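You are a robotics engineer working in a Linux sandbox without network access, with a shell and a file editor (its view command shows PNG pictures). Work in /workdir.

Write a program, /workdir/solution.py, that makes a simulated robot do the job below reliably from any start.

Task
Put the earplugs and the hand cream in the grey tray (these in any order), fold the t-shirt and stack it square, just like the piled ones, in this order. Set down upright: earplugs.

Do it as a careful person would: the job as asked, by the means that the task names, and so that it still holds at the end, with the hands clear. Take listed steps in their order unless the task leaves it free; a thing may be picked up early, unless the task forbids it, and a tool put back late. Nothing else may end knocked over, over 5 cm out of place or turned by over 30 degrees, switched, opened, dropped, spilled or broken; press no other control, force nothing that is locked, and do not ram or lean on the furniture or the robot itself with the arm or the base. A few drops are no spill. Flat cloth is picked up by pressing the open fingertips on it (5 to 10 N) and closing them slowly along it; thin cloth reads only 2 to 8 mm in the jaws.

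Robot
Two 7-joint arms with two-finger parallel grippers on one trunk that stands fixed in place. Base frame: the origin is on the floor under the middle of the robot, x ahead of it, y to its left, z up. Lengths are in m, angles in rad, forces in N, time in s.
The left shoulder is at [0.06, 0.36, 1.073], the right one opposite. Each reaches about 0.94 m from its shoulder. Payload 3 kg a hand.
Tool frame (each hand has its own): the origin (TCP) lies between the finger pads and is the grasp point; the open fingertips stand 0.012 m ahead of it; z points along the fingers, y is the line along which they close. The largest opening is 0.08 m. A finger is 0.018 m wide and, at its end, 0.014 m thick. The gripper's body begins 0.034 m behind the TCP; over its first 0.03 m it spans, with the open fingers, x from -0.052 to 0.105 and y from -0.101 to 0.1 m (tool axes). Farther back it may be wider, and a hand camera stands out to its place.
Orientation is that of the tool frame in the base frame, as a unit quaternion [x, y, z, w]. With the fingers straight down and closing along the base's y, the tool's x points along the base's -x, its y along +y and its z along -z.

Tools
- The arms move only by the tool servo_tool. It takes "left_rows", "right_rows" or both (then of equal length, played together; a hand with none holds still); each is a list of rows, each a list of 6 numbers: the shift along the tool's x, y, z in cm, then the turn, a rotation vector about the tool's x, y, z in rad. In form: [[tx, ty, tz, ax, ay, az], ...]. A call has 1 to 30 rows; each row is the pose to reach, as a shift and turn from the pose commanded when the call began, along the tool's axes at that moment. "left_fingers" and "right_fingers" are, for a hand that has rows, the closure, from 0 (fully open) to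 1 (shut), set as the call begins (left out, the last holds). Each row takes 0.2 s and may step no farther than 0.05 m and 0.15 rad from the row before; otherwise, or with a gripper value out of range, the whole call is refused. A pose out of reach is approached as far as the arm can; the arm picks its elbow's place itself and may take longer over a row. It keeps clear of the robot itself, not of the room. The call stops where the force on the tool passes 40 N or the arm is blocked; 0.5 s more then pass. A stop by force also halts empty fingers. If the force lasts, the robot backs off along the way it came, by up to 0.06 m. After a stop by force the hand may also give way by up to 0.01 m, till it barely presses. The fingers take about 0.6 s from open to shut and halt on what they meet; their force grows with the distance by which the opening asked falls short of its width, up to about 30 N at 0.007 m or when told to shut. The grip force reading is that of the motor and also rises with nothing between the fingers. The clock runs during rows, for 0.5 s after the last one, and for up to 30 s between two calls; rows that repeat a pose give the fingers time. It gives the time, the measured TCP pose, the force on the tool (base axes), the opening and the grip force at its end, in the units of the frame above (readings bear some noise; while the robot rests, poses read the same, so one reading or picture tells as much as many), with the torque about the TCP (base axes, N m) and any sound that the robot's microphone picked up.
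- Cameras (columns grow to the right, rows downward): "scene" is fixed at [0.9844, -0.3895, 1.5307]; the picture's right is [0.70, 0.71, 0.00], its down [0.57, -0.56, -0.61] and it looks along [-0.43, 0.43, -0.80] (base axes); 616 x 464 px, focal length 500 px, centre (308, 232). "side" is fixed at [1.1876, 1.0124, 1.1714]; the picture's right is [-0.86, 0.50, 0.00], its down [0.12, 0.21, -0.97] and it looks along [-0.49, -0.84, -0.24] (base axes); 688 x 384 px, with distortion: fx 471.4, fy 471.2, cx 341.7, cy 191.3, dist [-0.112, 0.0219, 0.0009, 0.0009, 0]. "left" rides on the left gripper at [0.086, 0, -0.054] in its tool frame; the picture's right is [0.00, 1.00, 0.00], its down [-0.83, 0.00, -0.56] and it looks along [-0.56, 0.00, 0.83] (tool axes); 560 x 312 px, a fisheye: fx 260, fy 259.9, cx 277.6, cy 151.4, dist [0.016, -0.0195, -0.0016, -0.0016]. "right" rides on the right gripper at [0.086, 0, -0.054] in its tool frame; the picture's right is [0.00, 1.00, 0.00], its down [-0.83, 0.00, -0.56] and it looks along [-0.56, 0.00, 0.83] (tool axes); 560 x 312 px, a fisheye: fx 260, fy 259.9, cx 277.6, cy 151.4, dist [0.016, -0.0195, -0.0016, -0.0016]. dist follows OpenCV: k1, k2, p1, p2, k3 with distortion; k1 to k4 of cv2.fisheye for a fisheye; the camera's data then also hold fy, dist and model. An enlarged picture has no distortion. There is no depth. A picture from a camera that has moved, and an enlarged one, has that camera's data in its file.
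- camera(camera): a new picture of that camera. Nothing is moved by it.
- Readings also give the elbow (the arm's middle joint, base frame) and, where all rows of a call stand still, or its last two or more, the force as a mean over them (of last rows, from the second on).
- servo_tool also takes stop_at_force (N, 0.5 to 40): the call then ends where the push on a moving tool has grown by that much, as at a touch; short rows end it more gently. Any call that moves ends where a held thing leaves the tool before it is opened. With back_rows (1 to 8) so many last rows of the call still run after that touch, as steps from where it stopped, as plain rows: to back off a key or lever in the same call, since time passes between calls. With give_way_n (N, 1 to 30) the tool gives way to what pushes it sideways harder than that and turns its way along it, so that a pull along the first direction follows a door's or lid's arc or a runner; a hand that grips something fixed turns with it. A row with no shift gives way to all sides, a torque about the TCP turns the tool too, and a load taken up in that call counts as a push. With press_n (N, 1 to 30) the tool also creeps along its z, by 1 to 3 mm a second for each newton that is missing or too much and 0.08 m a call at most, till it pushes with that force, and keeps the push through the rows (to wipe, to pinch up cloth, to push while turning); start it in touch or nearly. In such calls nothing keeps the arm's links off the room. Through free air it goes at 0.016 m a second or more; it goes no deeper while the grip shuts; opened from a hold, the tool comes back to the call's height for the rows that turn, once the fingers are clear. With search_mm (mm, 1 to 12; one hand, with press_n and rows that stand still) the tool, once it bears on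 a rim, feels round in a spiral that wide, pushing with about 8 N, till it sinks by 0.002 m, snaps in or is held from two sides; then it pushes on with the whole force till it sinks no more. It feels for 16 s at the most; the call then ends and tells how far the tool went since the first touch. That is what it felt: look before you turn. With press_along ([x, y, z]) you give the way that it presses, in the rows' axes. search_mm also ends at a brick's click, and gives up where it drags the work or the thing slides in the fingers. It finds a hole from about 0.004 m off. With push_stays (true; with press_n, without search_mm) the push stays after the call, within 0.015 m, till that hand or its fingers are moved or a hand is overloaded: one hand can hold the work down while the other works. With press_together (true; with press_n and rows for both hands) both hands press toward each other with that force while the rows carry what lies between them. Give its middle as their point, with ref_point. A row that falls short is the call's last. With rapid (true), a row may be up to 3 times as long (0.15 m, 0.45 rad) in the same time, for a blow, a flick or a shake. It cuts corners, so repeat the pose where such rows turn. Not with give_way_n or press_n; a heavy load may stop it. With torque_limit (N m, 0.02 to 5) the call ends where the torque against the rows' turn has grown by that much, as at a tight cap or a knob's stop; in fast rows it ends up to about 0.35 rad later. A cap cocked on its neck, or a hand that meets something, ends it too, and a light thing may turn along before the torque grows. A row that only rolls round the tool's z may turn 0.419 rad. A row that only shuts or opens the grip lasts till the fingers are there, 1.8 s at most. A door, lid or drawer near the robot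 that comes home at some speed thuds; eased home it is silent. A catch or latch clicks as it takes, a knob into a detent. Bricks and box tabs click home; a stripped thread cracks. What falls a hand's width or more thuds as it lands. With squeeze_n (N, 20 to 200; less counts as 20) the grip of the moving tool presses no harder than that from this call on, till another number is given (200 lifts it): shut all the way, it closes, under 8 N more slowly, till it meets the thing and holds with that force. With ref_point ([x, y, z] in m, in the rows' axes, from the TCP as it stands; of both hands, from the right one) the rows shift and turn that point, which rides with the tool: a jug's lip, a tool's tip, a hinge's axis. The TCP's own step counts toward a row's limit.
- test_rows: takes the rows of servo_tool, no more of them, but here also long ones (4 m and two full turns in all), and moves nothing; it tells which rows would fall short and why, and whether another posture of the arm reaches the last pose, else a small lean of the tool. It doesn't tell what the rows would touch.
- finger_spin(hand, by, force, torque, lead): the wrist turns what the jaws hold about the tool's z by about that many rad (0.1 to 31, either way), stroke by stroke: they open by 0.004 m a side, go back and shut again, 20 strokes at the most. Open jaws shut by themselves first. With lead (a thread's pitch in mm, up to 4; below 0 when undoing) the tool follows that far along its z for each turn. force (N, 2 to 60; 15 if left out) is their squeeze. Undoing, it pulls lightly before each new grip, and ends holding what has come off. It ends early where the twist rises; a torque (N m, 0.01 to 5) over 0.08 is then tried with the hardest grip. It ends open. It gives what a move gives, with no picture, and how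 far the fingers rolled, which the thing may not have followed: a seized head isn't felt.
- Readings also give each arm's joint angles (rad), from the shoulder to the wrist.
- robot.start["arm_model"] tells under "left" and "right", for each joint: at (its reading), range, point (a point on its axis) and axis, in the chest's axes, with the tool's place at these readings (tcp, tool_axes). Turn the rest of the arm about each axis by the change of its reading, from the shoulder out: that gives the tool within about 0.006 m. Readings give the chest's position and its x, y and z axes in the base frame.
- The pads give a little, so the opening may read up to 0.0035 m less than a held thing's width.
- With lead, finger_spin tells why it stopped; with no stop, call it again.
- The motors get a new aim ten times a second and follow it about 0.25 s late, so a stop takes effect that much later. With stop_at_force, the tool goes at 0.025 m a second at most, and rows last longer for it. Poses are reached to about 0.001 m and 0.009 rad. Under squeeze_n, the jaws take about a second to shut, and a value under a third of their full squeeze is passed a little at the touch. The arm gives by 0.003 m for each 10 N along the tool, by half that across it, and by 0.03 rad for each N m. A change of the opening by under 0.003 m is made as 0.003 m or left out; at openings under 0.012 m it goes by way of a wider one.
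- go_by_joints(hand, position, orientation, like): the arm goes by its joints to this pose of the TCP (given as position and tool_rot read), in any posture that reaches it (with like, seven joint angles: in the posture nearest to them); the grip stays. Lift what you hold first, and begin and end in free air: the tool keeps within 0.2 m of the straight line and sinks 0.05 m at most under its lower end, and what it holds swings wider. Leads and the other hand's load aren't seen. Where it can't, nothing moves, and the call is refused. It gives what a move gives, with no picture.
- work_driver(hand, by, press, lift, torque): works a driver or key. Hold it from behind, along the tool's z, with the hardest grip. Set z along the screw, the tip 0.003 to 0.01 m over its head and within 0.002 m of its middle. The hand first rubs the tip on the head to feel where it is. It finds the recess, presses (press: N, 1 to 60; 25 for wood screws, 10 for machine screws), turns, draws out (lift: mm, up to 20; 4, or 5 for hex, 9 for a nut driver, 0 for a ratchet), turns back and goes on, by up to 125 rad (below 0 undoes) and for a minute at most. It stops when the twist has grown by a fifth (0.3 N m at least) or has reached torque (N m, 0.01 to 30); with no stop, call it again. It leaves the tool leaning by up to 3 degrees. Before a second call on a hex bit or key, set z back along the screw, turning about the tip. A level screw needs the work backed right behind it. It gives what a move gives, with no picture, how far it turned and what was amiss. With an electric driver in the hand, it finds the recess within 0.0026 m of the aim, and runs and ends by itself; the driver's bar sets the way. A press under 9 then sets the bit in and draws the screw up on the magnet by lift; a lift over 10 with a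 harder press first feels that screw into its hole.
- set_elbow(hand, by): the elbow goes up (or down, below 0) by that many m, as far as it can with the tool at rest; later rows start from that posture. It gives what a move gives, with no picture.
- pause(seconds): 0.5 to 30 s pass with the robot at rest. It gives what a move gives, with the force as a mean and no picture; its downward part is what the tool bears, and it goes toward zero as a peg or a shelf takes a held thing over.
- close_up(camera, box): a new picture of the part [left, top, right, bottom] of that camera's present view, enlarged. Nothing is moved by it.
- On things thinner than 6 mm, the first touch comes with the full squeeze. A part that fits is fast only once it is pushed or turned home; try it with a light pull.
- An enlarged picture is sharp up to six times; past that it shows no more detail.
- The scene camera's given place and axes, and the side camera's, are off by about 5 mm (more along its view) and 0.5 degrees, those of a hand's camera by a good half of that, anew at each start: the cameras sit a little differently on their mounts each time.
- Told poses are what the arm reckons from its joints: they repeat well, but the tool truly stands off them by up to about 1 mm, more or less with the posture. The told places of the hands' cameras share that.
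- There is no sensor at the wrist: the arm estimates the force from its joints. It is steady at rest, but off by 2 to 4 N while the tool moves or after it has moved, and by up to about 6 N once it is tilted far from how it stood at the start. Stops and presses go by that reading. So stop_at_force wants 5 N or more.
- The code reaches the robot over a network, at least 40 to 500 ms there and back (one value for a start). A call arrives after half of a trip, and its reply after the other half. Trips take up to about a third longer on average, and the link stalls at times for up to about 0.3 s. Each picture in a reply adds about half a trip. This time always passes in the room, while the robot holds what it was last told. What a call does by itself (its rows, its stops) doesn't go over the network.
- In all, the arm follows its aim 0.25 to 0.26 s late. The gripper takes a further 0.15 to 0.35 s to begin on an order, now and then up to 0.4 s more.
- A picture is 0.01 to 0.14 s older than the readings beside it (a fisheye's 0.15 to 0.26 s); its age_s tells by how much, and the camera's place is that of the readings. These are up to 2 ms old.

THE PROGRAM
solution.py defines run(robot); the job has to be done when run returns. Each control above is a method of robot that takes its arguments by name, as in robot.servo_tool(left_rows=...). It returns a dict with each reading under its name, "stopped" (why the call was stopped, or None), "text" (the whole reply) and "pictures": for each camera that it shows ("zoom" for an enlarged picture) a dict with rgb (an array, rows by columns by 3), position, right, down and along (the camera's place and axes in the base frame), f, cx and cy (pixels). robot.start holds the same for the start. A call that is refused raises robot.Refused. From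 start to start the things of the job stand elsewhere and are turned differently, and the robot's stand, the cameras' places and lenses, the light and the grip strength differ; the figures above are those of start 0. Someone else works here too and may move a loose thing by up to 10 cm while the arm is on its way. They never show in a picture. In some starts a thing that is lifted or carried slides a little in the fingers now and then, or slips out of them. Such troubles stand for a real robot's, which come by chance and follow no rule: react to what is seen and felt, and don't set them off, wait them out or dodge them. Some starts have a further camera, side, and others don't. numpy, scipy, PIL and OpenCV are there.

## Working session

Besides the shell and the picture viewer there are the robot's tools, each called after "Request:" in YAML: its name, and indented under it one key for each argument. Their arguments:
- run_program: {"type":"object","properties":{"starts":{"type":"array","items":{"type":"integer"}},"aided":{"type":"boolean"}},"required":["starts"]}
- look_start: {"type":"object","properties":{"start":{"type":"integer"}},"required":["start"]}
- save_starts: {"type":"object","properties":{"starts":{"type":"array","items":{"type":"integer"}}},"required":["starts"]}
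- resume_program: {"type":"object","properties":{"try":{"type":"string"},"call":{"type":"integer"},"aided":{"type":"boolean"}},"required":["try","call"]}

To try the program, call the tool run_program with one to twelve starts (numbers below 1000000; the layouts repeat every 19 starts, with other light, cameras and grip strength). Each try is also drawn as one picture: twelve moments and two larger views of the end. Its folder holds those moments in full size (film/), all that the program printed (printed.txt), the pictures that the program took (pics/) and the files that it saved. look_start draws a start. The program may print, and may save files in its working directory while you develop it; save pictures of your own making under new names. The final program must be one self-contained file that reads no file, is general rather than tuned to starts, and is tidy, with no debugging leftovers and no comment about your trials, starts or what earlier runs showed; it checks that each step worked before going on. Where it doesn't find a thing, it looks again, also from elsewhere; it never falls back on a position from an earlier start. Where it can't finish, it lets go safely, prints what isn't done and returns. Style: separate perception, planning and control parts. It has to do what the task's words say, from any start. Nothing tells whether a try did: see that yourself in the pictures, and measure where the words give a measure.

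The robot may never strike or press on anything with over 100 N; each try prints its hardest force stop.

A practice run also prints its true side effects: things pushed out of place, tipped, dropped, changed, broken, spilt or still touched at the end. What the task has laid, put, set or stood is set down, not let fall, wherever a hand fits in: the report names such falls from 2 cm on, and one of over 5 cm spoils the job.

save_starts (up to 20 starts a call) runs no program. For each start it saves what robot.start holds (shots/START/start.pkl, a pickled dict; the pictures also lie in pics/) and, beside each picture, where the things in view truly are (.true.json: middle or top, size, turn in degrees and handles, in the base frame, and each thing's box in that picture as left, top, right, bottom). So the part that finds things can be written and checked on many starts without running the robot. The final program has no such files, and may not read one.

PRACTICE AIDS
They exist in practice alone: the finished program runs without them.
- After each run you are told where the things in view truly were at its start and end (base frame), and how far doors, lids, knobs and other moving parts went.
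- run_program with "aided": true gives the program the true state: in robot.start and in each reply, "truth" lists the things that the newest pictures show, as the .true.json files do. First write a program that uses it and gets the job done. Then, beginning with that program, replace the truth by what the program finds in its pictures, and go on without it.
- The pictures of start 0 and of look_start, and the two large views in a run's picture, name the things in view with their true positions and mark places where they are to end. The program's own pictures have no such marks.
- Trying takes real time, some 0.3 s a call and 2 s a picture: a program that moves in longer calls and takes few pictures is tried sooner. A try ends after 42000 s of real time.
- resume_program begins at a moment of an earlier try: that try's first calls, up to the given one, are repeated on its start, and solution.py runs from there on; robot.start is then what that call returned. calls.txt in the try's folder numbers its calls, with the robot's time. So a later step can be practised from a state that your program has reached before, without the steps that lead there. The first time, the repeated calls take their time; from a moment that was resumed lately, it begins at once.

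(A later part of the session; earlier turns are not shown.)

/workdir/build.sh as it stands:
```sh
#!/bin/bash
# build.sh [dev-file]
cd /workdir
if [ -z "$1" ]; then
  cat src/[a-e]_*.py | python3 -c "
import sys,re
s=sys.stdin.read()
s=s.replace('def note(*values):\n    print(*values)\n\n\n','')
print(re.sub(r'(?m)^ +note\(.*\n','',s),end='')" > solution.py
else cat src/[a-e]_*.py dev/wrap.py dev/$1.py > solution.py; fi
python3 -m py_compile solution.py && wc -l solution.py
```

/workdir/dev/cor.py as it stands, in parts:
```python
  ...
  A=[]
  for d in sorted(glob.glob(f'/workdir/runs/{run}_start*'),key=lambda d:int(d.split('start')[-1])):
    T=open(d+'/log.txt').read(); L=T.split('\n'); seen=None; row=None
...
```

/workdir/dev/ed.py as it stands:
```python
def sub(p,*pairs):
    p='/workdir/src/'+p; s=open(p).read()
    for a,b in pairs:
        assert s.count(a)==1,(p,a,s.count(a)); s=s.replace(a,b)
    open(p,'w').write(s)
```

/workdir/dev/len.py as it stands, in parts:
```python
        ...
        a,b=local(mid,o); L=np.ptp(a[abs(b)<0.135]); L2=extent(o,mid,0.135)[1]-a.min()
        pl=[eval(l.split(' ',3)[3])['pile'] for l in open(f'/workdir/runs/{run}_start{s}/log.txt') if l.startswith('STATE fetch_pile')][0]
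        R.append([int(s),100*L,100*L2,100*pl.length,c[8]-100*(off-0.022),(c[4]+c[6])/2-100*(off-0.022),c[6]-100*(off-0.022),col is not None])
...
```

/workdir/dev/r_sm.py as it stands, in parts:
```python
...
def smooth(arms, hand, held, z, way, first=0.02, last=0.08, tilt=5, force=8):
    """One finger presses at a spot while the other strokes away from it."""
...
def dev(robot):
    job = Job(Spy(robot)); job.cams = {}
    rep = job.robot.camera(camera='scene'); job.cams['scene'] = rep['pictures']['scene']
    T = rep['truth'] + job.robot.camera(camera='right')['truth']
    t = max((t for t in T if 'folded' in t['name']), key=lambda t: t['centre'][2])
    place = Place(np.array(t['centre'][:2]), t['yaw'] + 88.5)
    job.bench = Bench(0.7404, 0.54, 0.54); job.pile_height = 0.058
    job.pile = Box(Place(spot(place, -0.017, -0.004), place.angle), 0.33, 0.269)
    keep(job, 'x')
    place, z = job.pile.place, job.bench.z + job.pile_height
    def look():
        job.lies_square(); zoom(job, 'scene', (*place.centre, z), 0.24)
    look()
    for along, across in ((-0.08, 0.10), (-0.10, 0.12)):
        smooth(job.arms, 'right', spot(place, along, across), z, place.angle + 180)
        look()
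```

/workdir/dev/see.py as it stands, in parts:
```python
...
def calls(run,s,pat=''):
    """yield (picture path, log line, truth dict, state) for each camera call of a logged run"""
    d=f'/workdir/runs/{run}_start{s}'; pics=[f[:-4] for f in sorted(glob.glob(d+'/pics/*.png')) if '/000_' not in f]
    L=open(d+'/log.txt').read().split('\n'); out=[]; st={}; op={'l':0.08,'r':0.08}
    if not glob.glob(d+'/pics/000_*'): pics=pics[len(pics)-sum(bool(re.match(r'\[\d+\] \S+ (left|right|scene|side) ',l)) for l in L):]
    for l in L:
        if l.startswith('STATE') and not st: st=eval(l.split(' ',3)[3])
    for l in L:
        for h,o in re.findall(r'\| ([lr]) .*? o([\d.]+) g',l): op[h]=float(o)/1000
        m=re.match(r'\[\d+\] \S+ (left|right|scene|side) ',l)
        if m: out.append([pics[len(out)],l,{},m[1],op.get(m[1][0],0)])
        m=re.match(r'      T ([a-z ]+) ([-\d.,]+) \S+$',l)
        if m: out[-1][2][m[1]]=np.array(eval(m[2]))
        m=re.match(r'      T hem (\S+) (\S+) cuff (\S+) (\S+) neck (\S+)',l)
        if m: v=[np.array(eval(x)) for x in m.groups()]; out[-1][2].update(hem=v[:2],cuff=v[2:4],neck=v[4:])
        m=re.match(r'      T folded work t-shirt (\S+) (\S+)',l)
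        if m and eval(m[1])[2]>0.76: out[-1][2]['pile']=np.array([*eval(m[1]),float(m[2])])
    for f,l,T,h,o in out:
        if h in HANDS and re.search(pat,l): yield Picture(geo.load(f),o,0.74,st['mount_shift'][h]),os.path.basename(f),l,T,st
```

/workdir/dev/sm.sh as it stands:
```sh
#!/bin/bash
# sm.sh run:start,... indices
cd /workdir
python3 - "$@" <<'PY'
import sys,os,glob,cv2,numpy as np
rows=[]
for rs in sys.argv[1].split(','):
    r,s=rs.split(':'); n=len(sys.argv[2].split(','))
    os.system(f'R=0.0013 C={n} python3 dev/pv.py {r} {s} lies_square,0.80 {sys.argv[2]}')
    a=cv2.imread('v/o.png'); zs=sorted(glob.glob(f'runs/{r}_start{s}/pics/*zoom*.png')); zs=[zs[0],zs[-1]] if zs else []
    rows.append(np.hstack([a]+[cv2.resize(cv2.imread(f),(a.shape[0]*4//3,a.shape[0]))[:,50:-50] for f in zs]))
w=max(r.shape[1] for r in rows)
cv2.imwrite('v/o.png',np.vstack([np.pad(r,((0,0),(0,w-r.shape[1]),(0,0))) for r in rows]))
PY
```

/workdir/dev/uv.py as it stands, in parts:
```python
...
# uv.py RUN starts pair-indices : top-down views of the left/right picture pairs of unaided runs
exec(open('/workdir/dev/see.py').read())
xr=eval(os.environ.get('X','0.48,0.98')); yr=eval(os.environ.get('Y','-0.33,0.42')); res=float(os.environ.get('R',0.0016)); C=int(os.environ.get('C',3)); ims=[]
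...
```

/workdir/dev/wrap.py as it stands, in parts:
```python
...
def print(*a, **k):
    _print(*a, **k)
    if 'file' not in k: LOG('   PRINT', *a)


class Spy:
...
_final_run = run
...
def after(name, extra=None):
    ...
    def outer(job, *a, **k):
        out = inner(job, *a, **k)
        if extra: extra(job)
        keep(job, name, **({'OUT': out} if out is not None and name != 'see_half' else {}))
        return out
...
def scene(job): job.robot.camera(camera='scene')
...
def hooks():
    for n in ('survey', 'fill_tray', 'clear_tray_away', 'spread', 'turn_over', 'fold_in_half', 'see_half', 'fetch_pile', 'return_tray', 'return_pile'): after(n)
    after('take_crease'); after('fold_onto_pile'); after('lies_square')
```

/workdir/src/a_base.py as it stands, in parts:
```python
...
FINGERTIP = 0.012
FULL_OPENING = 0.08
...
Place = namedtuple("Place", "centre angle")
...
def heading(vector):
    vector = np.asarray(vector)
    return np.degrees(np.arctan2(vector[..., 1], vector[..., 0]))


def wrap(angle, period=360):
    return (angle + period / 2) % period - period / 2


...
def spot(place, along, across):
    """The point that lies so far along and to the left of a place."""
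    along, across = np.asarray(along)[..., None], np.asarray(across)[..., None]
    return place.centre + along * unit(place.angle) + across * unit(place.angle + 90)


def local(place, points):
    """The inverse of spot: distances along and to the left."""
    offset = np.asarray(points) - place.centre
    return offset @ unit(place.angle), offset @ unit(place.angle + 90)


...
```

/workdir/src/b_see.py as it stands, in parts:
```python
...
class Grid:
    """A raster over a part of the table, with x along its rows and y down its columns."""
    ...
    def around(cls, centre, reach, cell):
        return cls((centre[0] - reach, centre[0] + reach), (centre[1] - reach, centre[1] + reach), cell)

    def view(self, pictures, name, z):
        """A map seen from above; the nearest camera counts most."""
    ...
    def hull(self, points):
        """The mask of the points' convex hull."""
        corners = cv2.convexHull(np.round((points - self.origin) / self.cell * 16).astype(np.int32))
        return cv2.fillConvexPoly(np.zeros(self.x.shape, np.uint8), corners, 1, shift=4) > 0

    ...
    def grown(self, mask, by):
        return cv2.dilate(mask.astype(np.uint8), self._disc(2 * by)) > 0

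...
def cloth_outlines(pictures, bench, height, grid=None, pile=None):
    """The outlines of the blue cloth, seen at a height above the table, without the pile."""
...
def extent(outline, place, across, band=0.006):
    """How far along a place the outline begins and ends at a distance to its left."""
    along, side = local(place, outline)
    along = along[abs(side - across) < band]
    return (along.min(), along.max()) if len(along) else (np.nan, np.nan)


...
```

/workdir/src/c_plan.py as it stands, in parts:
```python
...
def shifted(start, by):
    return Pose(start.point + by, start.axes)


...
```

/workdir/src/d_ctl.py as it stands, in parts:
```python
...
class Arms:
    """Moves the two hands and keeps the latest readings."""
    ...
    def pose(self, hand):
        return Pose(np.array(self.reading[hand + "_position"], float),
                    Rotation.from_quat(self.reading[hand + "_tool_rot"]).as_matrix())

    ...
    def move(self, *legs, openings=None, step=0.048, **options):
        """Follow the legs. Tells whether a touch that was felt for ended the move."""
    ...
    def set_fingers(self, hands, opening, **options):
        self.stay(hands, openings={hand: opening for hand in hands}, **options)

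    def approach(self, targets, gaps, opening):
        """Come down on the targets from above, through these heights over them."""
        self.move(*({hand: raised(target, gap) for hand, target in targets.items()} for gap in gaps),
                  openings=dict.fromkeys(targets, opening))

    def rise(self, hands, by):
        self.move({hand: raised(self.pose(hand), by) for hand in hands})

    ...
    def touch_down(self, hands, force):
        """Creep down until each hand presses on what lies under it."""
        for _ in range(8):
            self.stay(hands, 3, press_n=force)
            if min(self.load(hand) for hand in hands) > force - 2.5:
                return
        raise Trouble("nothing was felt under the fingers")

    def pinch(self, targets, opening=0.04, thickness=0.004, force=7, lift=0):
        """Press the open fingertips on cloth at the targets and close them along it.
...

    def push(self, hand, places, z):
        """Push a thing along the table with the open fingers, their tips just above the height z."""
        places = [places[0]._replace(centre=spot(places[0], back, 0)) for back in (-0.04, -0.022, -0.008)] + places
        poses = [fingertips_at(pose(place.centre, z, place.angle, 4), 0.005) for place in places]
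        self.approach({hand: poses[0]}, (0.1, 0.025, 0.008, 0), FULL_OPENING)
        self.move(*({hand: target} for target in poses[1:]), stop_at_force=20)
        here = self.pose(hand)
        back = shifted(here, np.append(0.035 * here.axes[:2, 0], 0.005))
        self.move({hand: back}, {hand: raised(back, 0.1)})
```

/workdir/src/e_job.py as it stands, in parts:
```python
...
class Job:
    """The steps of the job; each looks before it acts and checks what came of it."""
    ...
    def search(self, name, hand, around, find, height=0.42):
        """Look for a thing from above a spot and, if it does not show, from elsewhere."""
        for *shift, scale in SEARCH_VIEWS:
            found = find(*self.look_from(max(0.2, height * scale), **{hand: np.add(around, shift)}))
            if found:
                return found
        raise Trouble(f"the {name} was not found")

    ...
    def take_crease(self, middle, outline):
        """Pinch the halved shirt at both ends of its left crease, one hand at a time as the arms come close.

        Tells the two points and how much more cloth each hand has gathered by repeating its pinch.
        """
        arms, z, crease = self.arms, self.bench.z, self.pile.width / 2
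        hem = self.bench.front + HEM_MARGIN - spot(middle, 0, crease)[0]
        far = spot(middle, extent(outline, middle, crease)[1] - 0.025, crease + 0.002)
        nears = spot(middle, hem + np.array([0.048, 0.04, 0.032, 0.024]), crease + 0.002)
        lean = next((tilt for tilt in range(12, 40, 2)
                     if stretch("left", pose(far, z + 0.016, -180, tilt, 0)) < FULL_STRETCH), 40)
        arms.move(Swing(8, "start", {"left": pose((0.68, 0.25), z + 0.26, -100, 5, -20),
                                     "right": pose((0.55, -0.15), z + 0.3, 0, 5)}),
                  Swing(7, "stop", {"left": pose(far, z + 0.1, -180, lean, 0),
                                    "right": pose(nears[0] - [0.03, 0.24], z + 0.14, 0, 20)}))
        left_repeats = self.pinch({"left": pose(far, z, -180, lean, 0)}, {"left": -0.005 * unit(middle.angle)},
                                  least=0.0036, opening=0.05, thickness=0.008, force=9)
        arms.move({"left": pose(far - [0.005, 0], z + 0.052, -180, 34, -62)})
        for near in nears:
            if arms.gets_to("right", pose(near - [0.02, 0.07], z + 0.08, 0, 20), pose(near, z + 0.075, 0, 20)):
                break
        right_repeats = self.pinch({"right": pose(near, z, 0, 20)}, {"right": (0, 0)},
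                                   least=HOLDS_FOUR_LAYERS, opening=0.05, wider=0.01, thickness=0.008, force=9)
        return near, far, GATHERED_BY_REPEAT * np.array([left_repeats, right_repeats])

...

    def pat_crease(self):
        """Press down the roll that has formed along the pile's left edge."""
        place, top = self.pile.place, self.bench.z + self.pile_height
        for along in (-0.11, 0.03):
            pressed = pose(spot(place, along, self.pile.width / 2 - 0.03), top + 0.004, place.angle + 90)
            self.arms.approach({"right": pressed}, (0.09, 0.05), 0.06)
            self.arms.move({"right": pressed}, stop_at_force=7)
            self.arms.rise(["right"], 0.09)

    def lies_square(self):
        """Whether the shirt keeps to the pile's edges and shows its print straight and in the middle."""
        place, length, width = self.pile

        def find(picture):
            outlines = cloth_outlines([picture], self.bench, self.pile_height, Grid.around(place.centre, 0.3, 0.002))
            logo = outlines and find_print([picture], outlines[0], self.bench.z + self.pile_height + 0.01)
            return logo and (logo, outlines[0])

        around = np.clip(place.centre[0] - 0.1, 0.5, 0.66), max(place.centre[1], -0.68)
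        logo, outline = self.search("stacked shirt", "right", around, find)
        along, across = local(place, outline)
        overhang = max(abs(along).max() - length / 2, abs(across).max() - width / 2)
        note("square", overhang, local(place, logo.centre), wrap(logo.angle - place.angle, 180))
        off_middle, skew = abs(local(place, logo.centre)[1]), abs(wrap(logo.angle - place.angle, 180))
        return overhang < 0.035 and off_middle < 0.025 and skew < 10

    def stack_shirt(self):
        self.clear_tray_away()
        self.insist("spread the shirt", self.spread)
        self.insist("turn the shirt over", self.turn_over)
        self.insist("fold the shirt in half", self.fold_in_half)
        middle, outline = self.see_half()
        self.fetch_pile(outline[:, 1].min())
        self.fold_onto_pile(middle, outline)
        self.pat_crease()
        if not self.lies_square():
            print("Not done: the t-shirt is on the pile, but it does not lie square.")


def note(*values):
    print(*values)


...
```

Request:
resume_program:
  try: "071_start204"
  call: 161
  aided: true

```text
start 204: the program ran to its end; ended at 361 s after 33 calls; force stops 0; side effects: tee pile was pushed out of place; picture: runs/076_start204/film.png
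truly, at the start (base frame, m): earplugs middle [0.6, 0.01, 0.763], turned 109.0 degrees; grey tray top [0.784, 0.215, 0.744], turned -112.0 degrees; hand cream middle [0.687, 0.074, 0.755], turned -47.0 degrees; work t-shirt middle [0.79, -0.291, 0.757], its own corners (two of the hem, then the upper outer ends) [[0.758, -0.438, 0.742], [0.78, -0.432, 0.741], [0.596, -0.231, 0.741], [0.687, -0.324, 0.746]], the middle of its top edge [0.854, -0.038, 0.746], 32% lying open; grey tray middle [0.784, 0.215, 0.752], turned -112.0 degrees
truly, at the end (base frame, m): earplugs middle [0.802, 0.425, 0.767], turned 121.0 degrees; grey tray top [0.764, 0.432, 0.744], turned -90.0 degrees; hand cream middle [0.743, 0.426, 0.759], turned -34.0 degrees; work t-shirt middle [0.635, -0.42, 0.793], its own corners (two of the hem, then the upper outer ends) [[0.734, -0.548, 0.781], [0.699, -0.566, 0.781], [0.71, -0.413, 0.798], [0.609, -0.444, 0.786]], the middle of its top edge [0.696, -0.564, 0.793], 26% lying open; folded work t-shirt middle [0.647, -0.442, 0.769], turned -153.0 degrees; folded work t-shirt middle [0.633, -0.446, 0.749], turned -156.0 degrees
```

```bash
cd /workdir && dev/sm.sh 073:209,074:201,075:207,076:204 0,1,2; for r in 073 074 075 076; do grep -o "top 0.[0-9]*" runs/${r}_*/log.txt | uniq | tr '\n' ' '; echo; done
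```

```text
top 0.855 top 0.83 top 0.828 
top 0.842 top 0.828 top 0.826 
top 0.844 top 0.819 top 0.816 
top 0.848 top 0.829 top 0.826 
```

View /workdir/v/o.png

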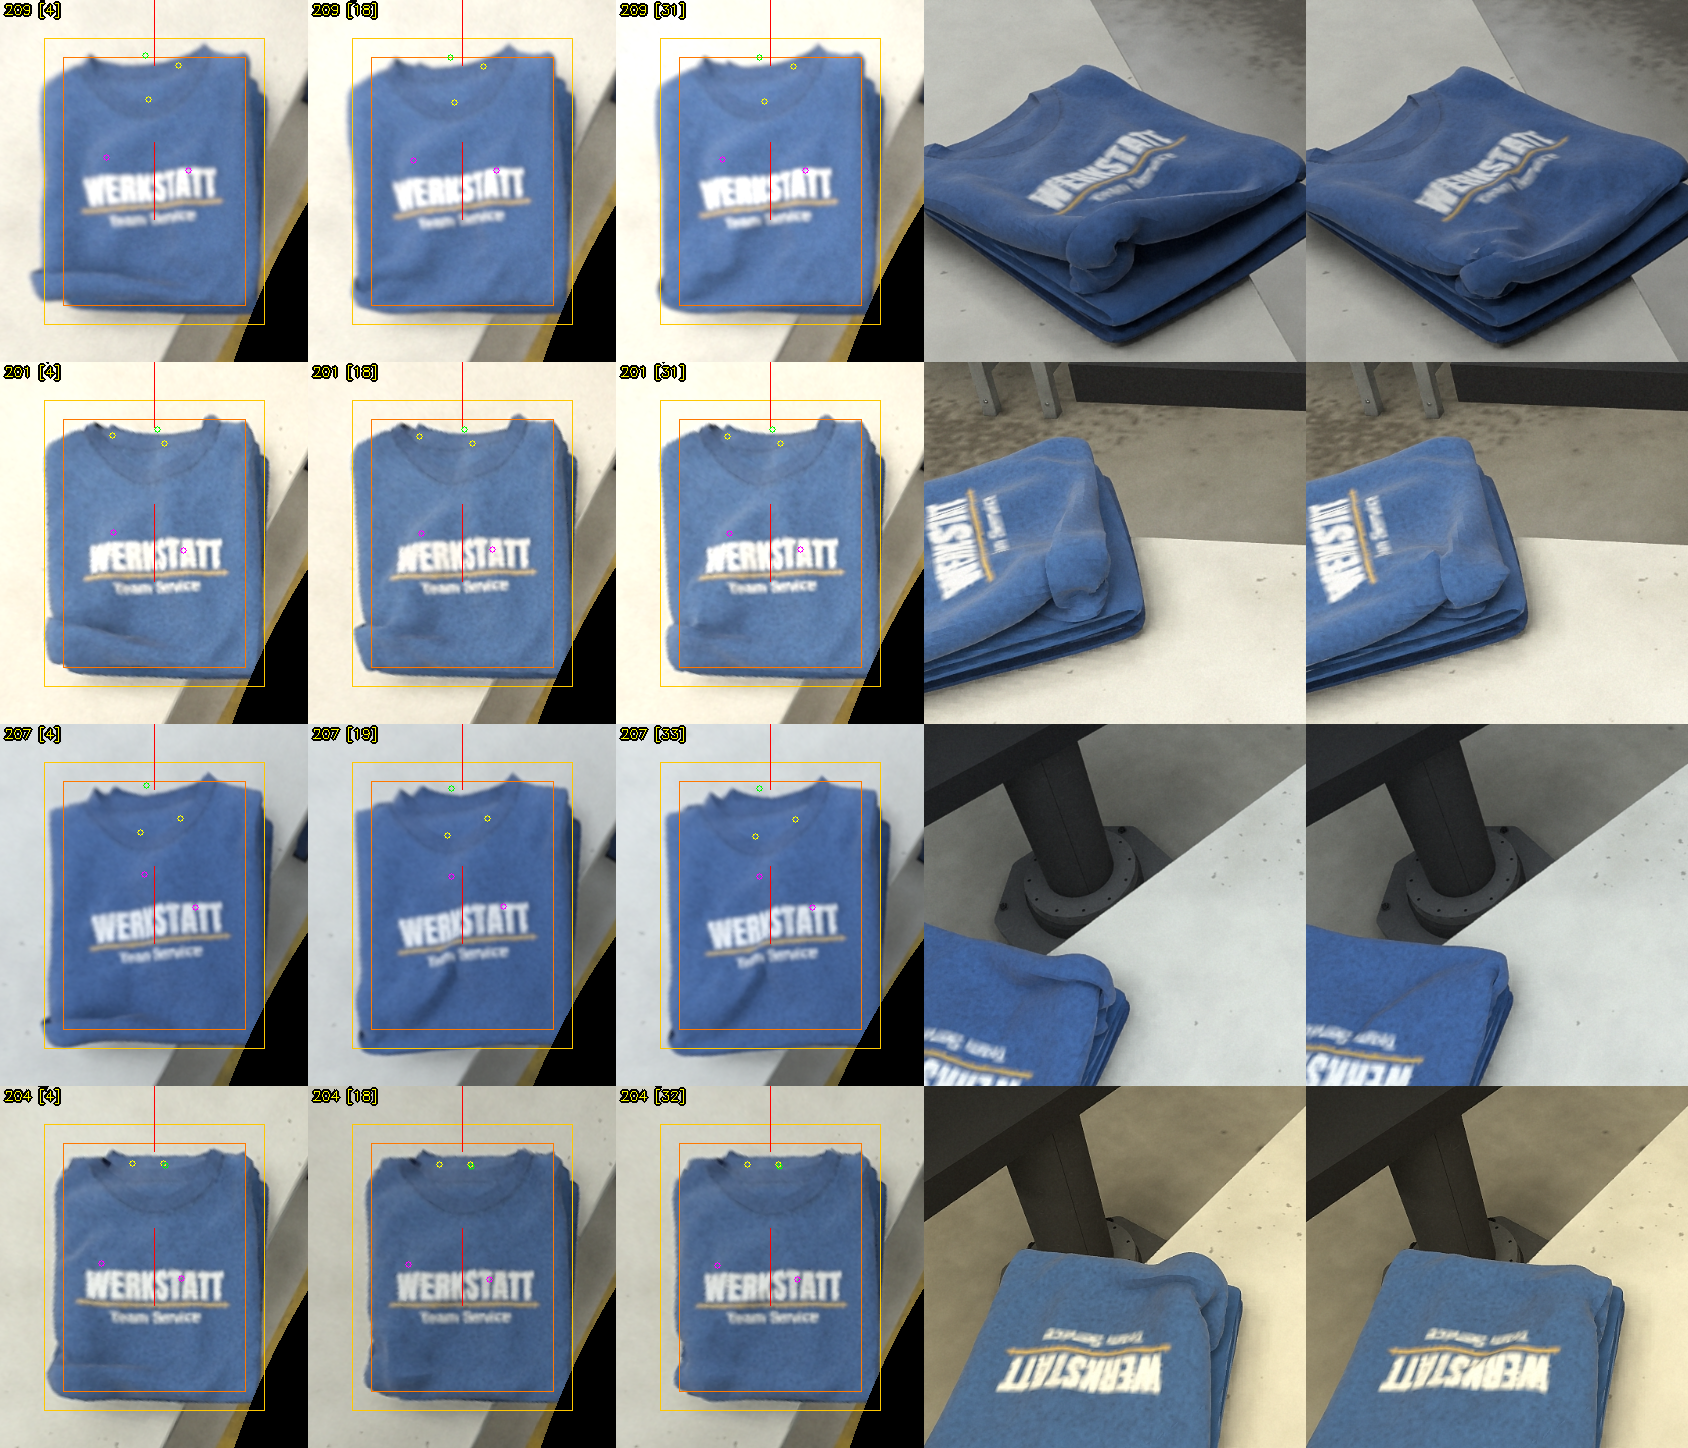

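```bash
cd /workdir && python3 - <<'EOF'
p='/workdir/dev/r_sm.py'; s=open(p).read()
s=s.replace("""    for along, across in ((-0.08, 0.10), (-0.10, 0.12)):
        smooth(job.arms, 'right', spot(place, along, across), z, place.angle + 180)
""","""    for along, across, way in ((-0.05, 0.085, 165), (-0.09, 0.07, 145)):
        smooth(job.arms, 'right', spot(place, along, across), z, place.angle + way)
""")
open(p,'w').write(s)
EOF
./build.sh r_sm
```

```text
1524 solution.py
```

Request:
resume_program:
  try: "071_start201"
  call: 155
  aided: true

```text
start 201: the program ran to its end; ended at 337 s after 33 calls; force stops 0; side effects: tee pile was pushed out of place; picture: runs/077_start201/film.png
truly, at the start (base frame, m): earplugs middle [0.61, 0.093, 0.763], turned 175.0 degrees; grey tray top [0.767, 0.256, 0.744], turned -93.0 degrees; hand cream middle [0.782, 0.098, 0.755], turned -66.0 degrees; work t-shirt middle [0.79, -0.241, 0.757], its own corners (two of the hem, then the upper outer ends) [[0.758, -0.388, 0.742], [0.78, -0.382, 0.741], [0.596, -0.181, 0.741], [0.687, -0.274, 0.746]], the middle of its top edge [0.854, 0.012, 0.746], 32% lying open; grey tray middle [0.767, 0.256, 0.752], turned -93.0 degrees
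truly, at the end (base frame, m): earplugs middle [0.805, 0.478, 0.767], turned 173.0 degrees; grey tray top [0.76, 0.467, 0.744], turned -90.0 degrees; hand cream middle [0.745, 0.465, 0.759], turned -66.0 degrees; work t-shirt middle [0.643, -0.42, 0.791], its own corners (two of the hem, then the upper outer ends) [[0.769, -0.53, 0.781], [0.707, -0.555, 0.783], [0.706, -0.42, 0.796], [0.615, -0.448, 0.782]], the middle of its top edge [0.724, -0.565, 0.786], 27% lying open; folded work t-shirt middle [0.653, -0.437, 0.769], turned -150.0 degrees; folded work t-shirt middle [0.64, -0.441, 0.749], turned -153.0 degrees
```

Request:
resume_program:
  try: "071_start207"
  call: 165
  aided: true

```text
start 207: the program ran to its end; ended at 344 s after 34 calls; force stops 0; side effects: tee pile was pushed out of place; picture: runs/078_start207/film.png
truly, at the start (base frame, m): earplugs middle [0.635, 0.217, 0.763], turned -117.0 degrees; grey tray top [0.752, 0.375, 0.744], turned -68.0 degrees; hand cream middle [0.735, 0.216, 0.755], turned 11.0 degrees; work t-shirt middle [0.79, -0.141, 0.757], its own corners (two of the hem, then the upper outer ends) [[0.758, -0.288, 0.742], [0.78, -0.282, 0.741], [0.596, -0.081, 0.741], [0.687, -0.174, 0.746]], the middle of its top edge [0.854, 0.112, 0.746], 32% lying open; grey tray middle [0.752, 0.375, 0.752], turned -68.0 degrees
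truly, at the end (base frame, m): earplugs middle [0.783, 0.47, 0.767], turned -133.0 degrees; grey tray top [0.746, 0.467, 0.744], turned -90.0 degrees; hand cream middle [0.724, 0.468, 0.759], turned -5.0 degrees; work t-shirt middle [0.626, -0.412, 0.792], its own corners (two of the hem, then the upper outer ends) [[0.702, -0.507, 0.781], [0.665, -0.553, 0.781], [0.672, -0.463, 0.792], [0.592, -0.464, 0.78]], the middle of its top edge [0.728, -0.563, 0.781], 28% lying open; folded work t-shirt middle [0.64, -0.44, 0.769], turned -151.0 degrees; folded work t-shirt middle [0.627, -0.444, 0.749], turned -154.0 degrees
```

Request:
resume_program:
  try: "071_start209"
  call: 170
  aided: true

```text
start 209: the program ran to its end; ended at 416 s after 33 calls; force stops 0; side effects: tee pile was pushed out of place; picture: runs/079_start209/film.png
truly, at the start (base frame, m): earplugs middle [0.654, -0.022, 0.763], turned -98.0 degrees; grey tray top [0.703, 0.239, 0.744], turned -80.0 degrees; hand cream middle [0.748, 0.084, 0.755], turned -23.0 degrees; work t-shirt middle [0.79, -0.241, 0.757], its own corners (two of the hem, then the upper outer ends) [[0.758, -0.388, 0.742], [0.78, -0.382, 0.741], [0.596, -0.181, 0.741], [0.687, -0.274, 0.746]], the middle of its top edge [0.854, 0.012, 0.746], 32% lying open; grey tray middle [0.703, 0.239, 0.752], turned -80.0 degrees
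truly, at the end (base frame, m): earplugs middle [0.748, 0.467, 0.767], turned -54.0 degrees; grey tray top [0.704, 0.467, 0.744], turned -90.0 degrees; hand cream middle [0.685, 0.468, 0.759], turned -38.0 degrees; work t-shirt middle [0.645, -0.417, 0.791], its own corners (two of the hem, then the upper outer ends) [[0.702, -0.523, 0.781], [0.689, -0.581, 0.782], [0.715, -0.43, 0.795], [0.613, -0.469, 0.78]], the middle of its top edge [0.734, -0.571, 0.781], 28% lying open; folded work t-shirt middle [0.646, -0.436, 0.769], turned -153.0 degrees; folded work t-shirt middle [0.633, -0.44, 0.749], turned -155.0 degrees
```

```bash
cd /workdir && dev/sm.sh 077:201,078:207,079:209 0,1,2; for r in 077 078 079; do grep -o "top 0.[0-9]*" runs/${r}_*/log.txt | uniq | tr '\n' ' '; echo; done
```

```text
top 0.842 top 0.823 top 0.819 
top 0.844 top 0.833 top 0.838 
top 0.855 top 0.841 top 0.82 
```

View /workdir/v/o.png

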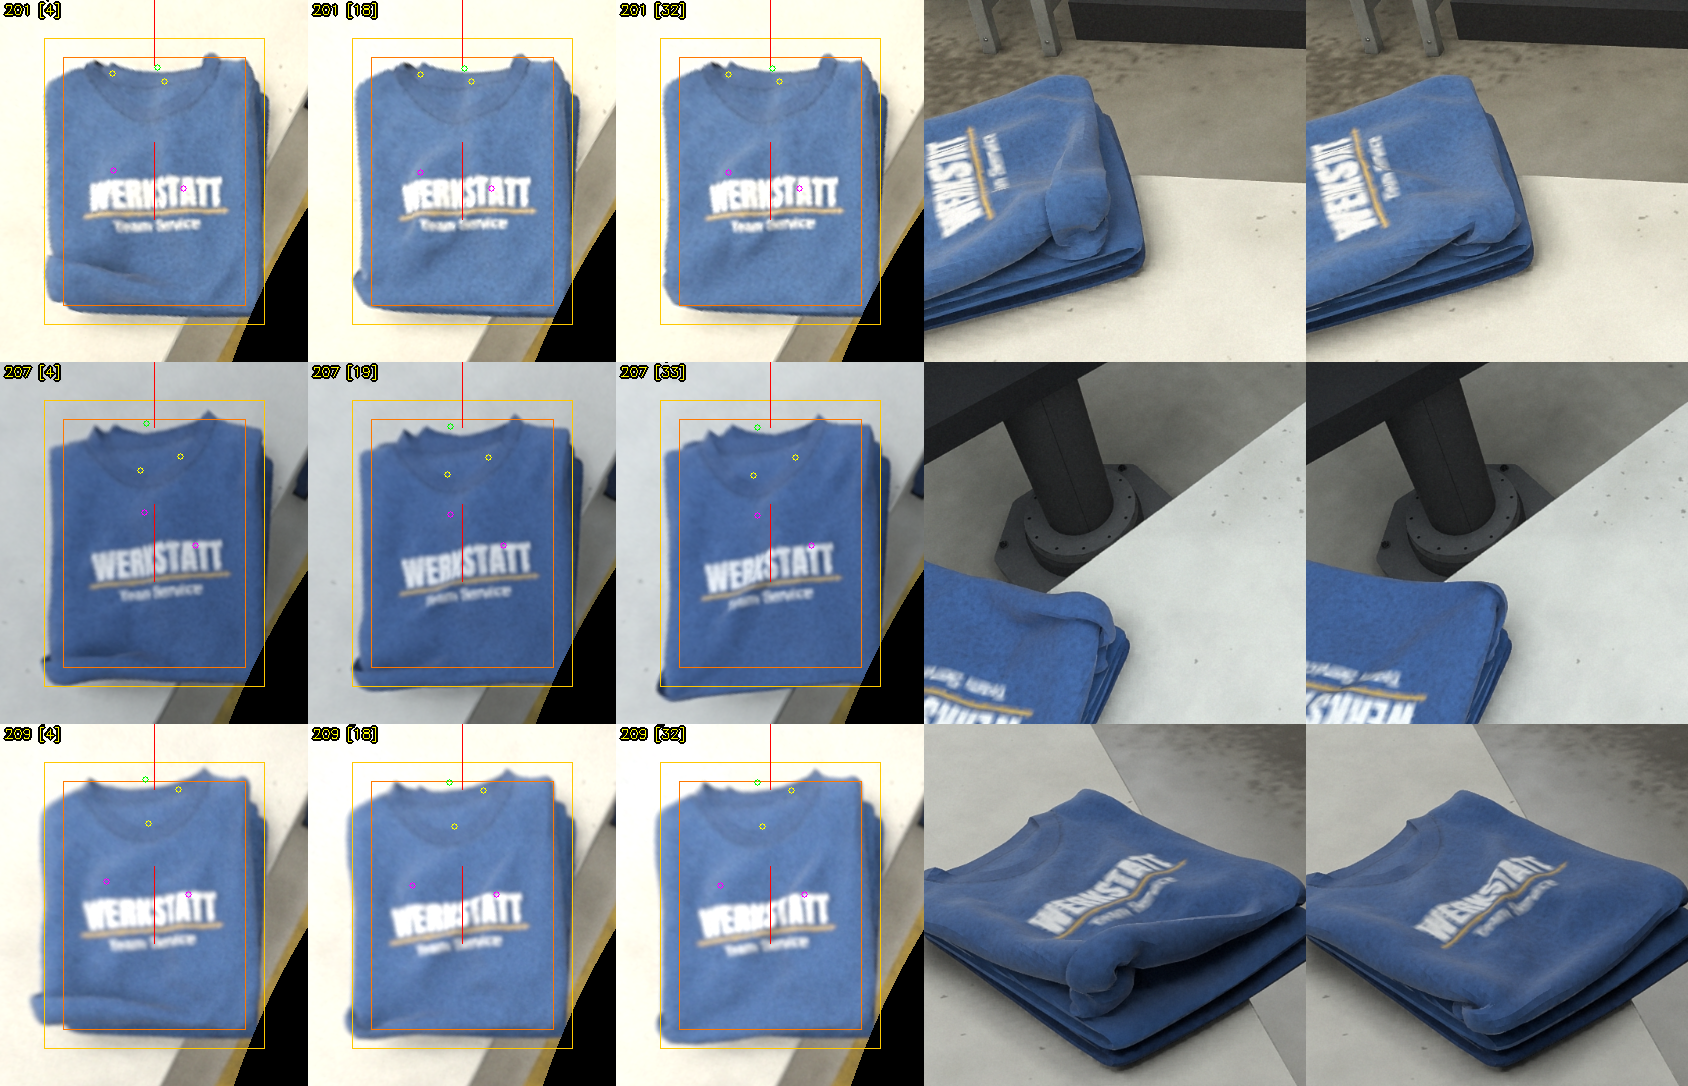

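```bash
cd /workdir && cat > dev/sk.py <<'EOF'
#!/usr/bin/env python3
# sk.py RUNS : skew of the stacked shirt against the pinch readings and the halved state
exec(open('/workdir/dev/see.py').read())
A=[]
for run in sys.argv[1:]:
  for d in sorted(glob.glob(f'/workdir/runs/{run}_start*')):
    s=d.split('start')[-1]; T=open(d+'/log.txt').read()
    al=list(calls(run,s,'see_half|lies_square|fetch_pile'))
    if not any('lies_square' in a[2] for a in al): continue
    pile=[a[3]['pile'] for a in al if 'pile' in a[3]][-1]; pl=Place(pile[:2],pile[3]+90)
    p,f,l,Tr,st=[a for a in al if 'lies_square' in a[2]][0]
    ol=cloth_outlines([p],st['bench'],0.058,Grid.around(pl.centre,0.3,0.002))[0]
    def pr(ps,ol,z):
        g=Grid.around(ol.mean(0),0.25,0.001); w=(g.view(ps,'light',z)>0.75)&~g.grown(~g.hull(ol),0.035); q=g.points[w]; c=q.mean(0); e=np.linalg.eigh(np.cov(q.T))[1][:,0]
        return Place(c,heading(e))
    lg=pr([p],ol,0.80); tilt=wrap(lg.angle-pl.angle,180); lc=local(pl,lg.centre)
    h0=local(pl,Tr['hem'][0][:2]); h1=local(pl,Tr['hem'][1][:2]); nk=local(pl,Tr['neck'][0][:2])
    hs=[a for a in al if 'see_half' in a[2]][-2:]; ps=[a[0] for a in hs]; Th=hs[0][3]|hs[1][3]
    o2=cloth_outlines(ps,st['bench'],0.004,pile=st['pile'])[0]; l2=pr(ps,o2,0.75)
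    mid=float(re.search(r'# half .*\) (\S+) \[\(',T)[1]); m=Place(l2.centre,mid)
    fa=-np.degrees((extent(o2,m,0.18)[1]-extent(o2,m,-0.18)[1])/0.36)
    hh=[local(m,q[:2]) for q in Th['hem']]
    ops={h:re.findall(r'set_fingers<pinch<pinch.*?\| '+h+r' .*? o([\d.]+) g',T[T.index('STATE fetch_pile'):]) for h in 'lr'}
    print(s,'tilt %+.1f print %+.1f,%+.1f neck %+.1f hem0 %.1f,%+.1f hem1 %.1f,%+.1f'%(tilt,100*lc[0],100*lc[1],100*nk[1],100*h0[0],100*h0[1],100*h1[0],100*h1[1]),'| mid %+.1f logo-mid %+.1f fold-mid %+.1f hemoff %+.1f len0 %.1f'%(mid,wrap(l2.angle-mid,180),fa,50*(hh[0][1]+hh[1][1]),100*(extent(o2,m,-0.2)[1]-hh[0][0])),'L',','.join(ops['l']),'R',','.join(ops['r']))
    A.append([tilt,100*h0[0],100*lc[1],mid,wrap(l2.angle-mid,180),fa,50*(hh[0][1]+hh[1][1]),100*(extent(o2,m,-0.2)[1]-hh[0][0]),float(ops['l'][-1]),float(ops['r'][-1])])
A=np.array(A); print(A.mean(0)); print(A.std(0)); print(np.corrcoef(A.T)[:3].round(2))
EOF
python3 dev/sk.py 070 069
```

```text
181 tilt +2.4 print -2.5,+0.7 neck +0.2 hem0 11.3,-2.9 hem1 14.0,-4.2 | mid -1.6 logo-mid +0.6 fold-mid +1.5 hemoff +0.5 len0 31.5 L 4.0 R 6.8
182 tilt -0.9 print -2.7,+1.3 neck +0.0 hem0 13.8,-0.5 hem1 13.3,-2.4 | mid -0.5 logo-mid -3.8 fold-mid +1.2 hemoff -1.6 len0 31.8 L 6.9 R 7.9
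183 tilt +0.4 print -3.8,+1.1 neck +0.1 hem0 11.2,-0.5 hem1 12.4,-5.5 | mid -1.3 logo-mid -6.0 fold-mid +2.6 hemoff -2.1 len0 31.7 L 7.0 R 7.4
185 tilt +5.0 print -2.3,+0.3 neck +0.4 hem0 12.0,+2.5 hem1 12.3,-1.7 | mid -1.0 logo-mid +8.0 fold-mid +1.0 hemoff +0.9 len0 31.4 L 7.3 R 6.6
186 tilt +2.8 print -2.8,-0.3 neck +0.2 hem0 12.2,+2.3 hem1 13.2,-1.6 | mid +0.5 logo-mid -12.8 fold-mid -0.5 hemoff -0.7 len0 32.5 L 6.4 R 6.4
187 tilt +2.8 print -3.0,-0.1 neck +0.0 hem0 11.8,-0.2 hem1 13.7,-4.0 | mid -3.4 logo-mid +2.3 fold-mid +3.1 hemoff -0.8 len0 30.9 L 4.8 R 6.7
188 tilt +5.2 print -2.5,-0.1 neck +0.5 hem0 8.2,+1.4 hem1 13.5,-4.9 | mid -4.0 logo-mid +0.7 fold-mid +3.0 hemoff -0.6 len0 29.9 L 4.1 R 6.5
189 tilt +4.0 print -2.7,-0.1 neck +0.0 hem0 13.9,+2.1 hem1 13.1,-2.9 | mid +0.1 logo-mid +9.1 fold-mid -0.1 hemoff +0.8 len0 32.3 L 5.8 R 7.0
190 tilt +5.7 print -4.5,-0.7 neck +0.3 hem0 11.4,+0.4 hem1 11.2,-1.9 | mid +0.8 logo-mid -0.3 fold-mid +0.1 hemoff -0.8 len0 32.1 L 6.7 R 6.7
191 tilt +3.9 print -3.3,+1.2 neck +0.8 hem0 13.0,+0.6 hem1 12.5,-2.0 | mid -0.2 logo-mid -12.5 fold-mid +1.2 hemoff -1.6 len0 32.1 L 6.1 R 7.6
192 tilt +4.0 print -1.7,+0.2 neck +0.5 hem0 8.3,-2.5 hem1 13.6,-5.7 | mid -3.5 logo-mid +7.5 fold-mid +1.9 hemoff -1.3 len0 29.9 L 5.8 R 6.5
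197 tilt +0.9 print -3.7,+0.6 neck -0.3 hem0 13.3,+0.2 hem1 12.0,-2.1 | mid -0.7 logo-mid +1.0 fold-mid -0.2 hemoff -0.6 len0 31.8 L 6.8 R 4.8,6.1
170 tilt +1.3 print -3.5,-0.2 neck -0.2 hem0 12.7,-0.3 hem1 12.9,-4.7 | mid +0.7 logo-mid -2.2 fold-mid +2.2 hemoff +0.7 len0 31.8 L 8.1 R 7.2
171 tilt -5.7 print -1.2,-1.6 neck -3.6 hem0 14.7,+2.8 hem1 13.5,-5.2 | mid -2.2 logo-mid -1.7 fold-mid +1.8 hemoff -0.5 len0 31.2 L 6.4 R 4.3,4.3,7.3
172 tilt +7.7 print -3.1,+0.3 neck +1.0 hem0 11.9,+0.4 hem1 13.5,-4.4 | mid +0.1 logo-mid +1.6 fold-mid -0.1 hemoff -0.5 len0 31.7 L 7.4 R 6.8
173 tilt -0.6 print -2.3,-0.6 neck -1.4 hem0 15.5,+1.2 hem1 13.7,-6.2 | mid -0.9 logo-mid +4.0 fold-mid -0.0 hemoff -2.1 len0 32.7 L 4.1 R 4.1,6.7
174 tilt +2.6 print -2.5,+0.5 neck +0.6 hem0 13.2,+1.9 hem1 14.9,-5.4 | mid +0.4 logo-mid -8.7 fold-mid +0.5 hemoff -0.1 len0 32.0 L 4.9 R 7.3
175 tilt +1.1 print -2.5,+0.6 neck +0.4 hem0 13.9,+1.9 hem1 13.0,-3.2 | mid +0.9 logo-mid -5.0 fold-mid +0.6 hemoff +0.2 len0 32.2 L 6.6 R 6.9
176 tilt +6.1 print -2.9,-0.1 neck +1.1 hem0 13.4,+1.9 hem1 14.2,-3.5 | mid -0.9 logo-mid +0.7 fold-mid +0.9 hemoff -0.0 len0 32.4 L 5.3 R 7.1
177 tilt +4.7 print -2.5,-0.2 neck +0.3 hem0 11.7,+2.0 hem1 13.7,-2.6 | mid -0.2 logo-mid +1.8 fold-mid +1.8 hemoff -1.6 len0 32.1 L 7.3 R 7.5
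178 tilt +0.2 print -1.0,-0.5 neck -1.6 hem0 11.0,+1.1 hem1 13.3,-4.9 | mid -3.7 logo-mid -8.5 fold-mid +3.7 hemoff -2.1 len0 30.2 L 3.6 R 4.7,6.5
179 tilt +2.1 print -2.3,+0.4 neck +0.1 hem0 13.4,-0.6 hem1 14.1,-7.2 | mid -1.1 logo-mid +3.9 fold-mid +2.6 hemoff -0.3 len0 32.9 L 4.6 R 4.2,6.6
180 tilt +2.4 print -3.1,+0.7 neck -0.6 hem0 13.2,+1.6 hem1 13.4,-6.6 | mid -0.2 logo-mid -3.5 fold-mid +2.7 hemoff +0.4 len0 32.5 L 7.2 R 5.3,7.7
184 tilt +4.8 print -2.0,+0.5 neck +0.8 hem0 12.8,+1.1 hem1 14.0,-4.6 | mid +0.7 logo-mid +1.8 fold-mid +0.3 hemoff -0.5 len0 32.2 L 6.5 R 7.8
[ 2.617 12.395  0.16  -0.889 -0.929  1.334 -0.598 31.733  5.987  6.983]
[2.771 1.677 0.65  1.469 5.752 1.2   0.898 0.805 1.245 0.48 ]
[[ 1.   -0.45  0.21  0.18  0.26 -0.22  0.23  0.03  0.09 -0.13]
 [-0.45  1.   -0.05  0.55 -0.1  -0.42  0.16  0.75  0.15  0.33]
 [ 0.21 -0.05  1.    0.23 -0.19 -0.03 -0.01  0.18  0.18  0.34]]
```

```bash
cd /workdir && cp -r src src_v10 && cat > /tmp/e2.py <<'EOF'
exec(open('/workdir/dev/ed.py').read())
sub('d_ctl.py',
("""    def push(self, hand, places, z):
""",
'''    def smooth(self, hand, place, z, steps=5):
        """Hold cloth down at a place with one finger while the other, a little higher, strokes away from it."""
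        start = pose(spot(place, 0.019, 0), z + FINGERTIP, place.angle - 90, 5, place.angle)
        openings, step = np.linspace(0.02, FULL_OPENING, steps + 1, retstep=True)
        self.approach({hand: start}, (0.08, 0.03, 0.01), openings[0])
        self.touch_down([hand], 8)
        self.set_fingers([hand], openings[1], press_n=8)
        for opening in openings[2:]:
            self.move({hand: shifted(self.pose(hand), start.axes[:, 1] * step / 2)}, openings={hand: opening}, press_n=8)
        self.rise([hand], 0.09)

    def push(self, hand, places, z):
'''))
s=open('/workdir/src/e_job.py').read()
a=s.index("    def pat_crease(self):"); b=s.index("    def lies_square(self):")
sub('e_job.py',(s[a:b],'''    def smooth_corner(self):
        """Stroke out the bulge that forms where the two folds cross, at the pile's lower left corner."""
        place, length, width = self.pile
        for from_end, from_side, way in ((0.115, 0.05, 165), (0.075, 0.06, 148)):
            held = Place(spot(place, from_end - length / 2, width / 2 - from_side), place.angle + way)
            self.arms.smooth("right", held, self.bench.z + self.pile_height)

'''),
("        self.pat_crease()\n","        self.smooth_corner()\n"),
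("[1] - 0.025, crease + 0.002)","[1] - 0.025, crease + 0.009)"),
("0.024]), crease + 0.002)","0.024]), crease - 0.002)"))
EOF
python3 /tmp/e2.py && cat > dev/r_var.py <<'EOF'
import os as _os
def dev(robot):
    s = int(_os.getcwd().split('start')[-1]); v = [5, 9][s % 2]
    note('variant', v)
    Arms.smooth.__defaults__ = (v,)
    inner = Job.smooth_corner
    def run(job):
        job.lies_square(); scene(job)
        inner(job); scene(job)
    Job.smooth_corner = run
    hooks()
    _final_run(Spy(robot))
EOF
./build.sh r_var
```

```text
1508 solution.py
```

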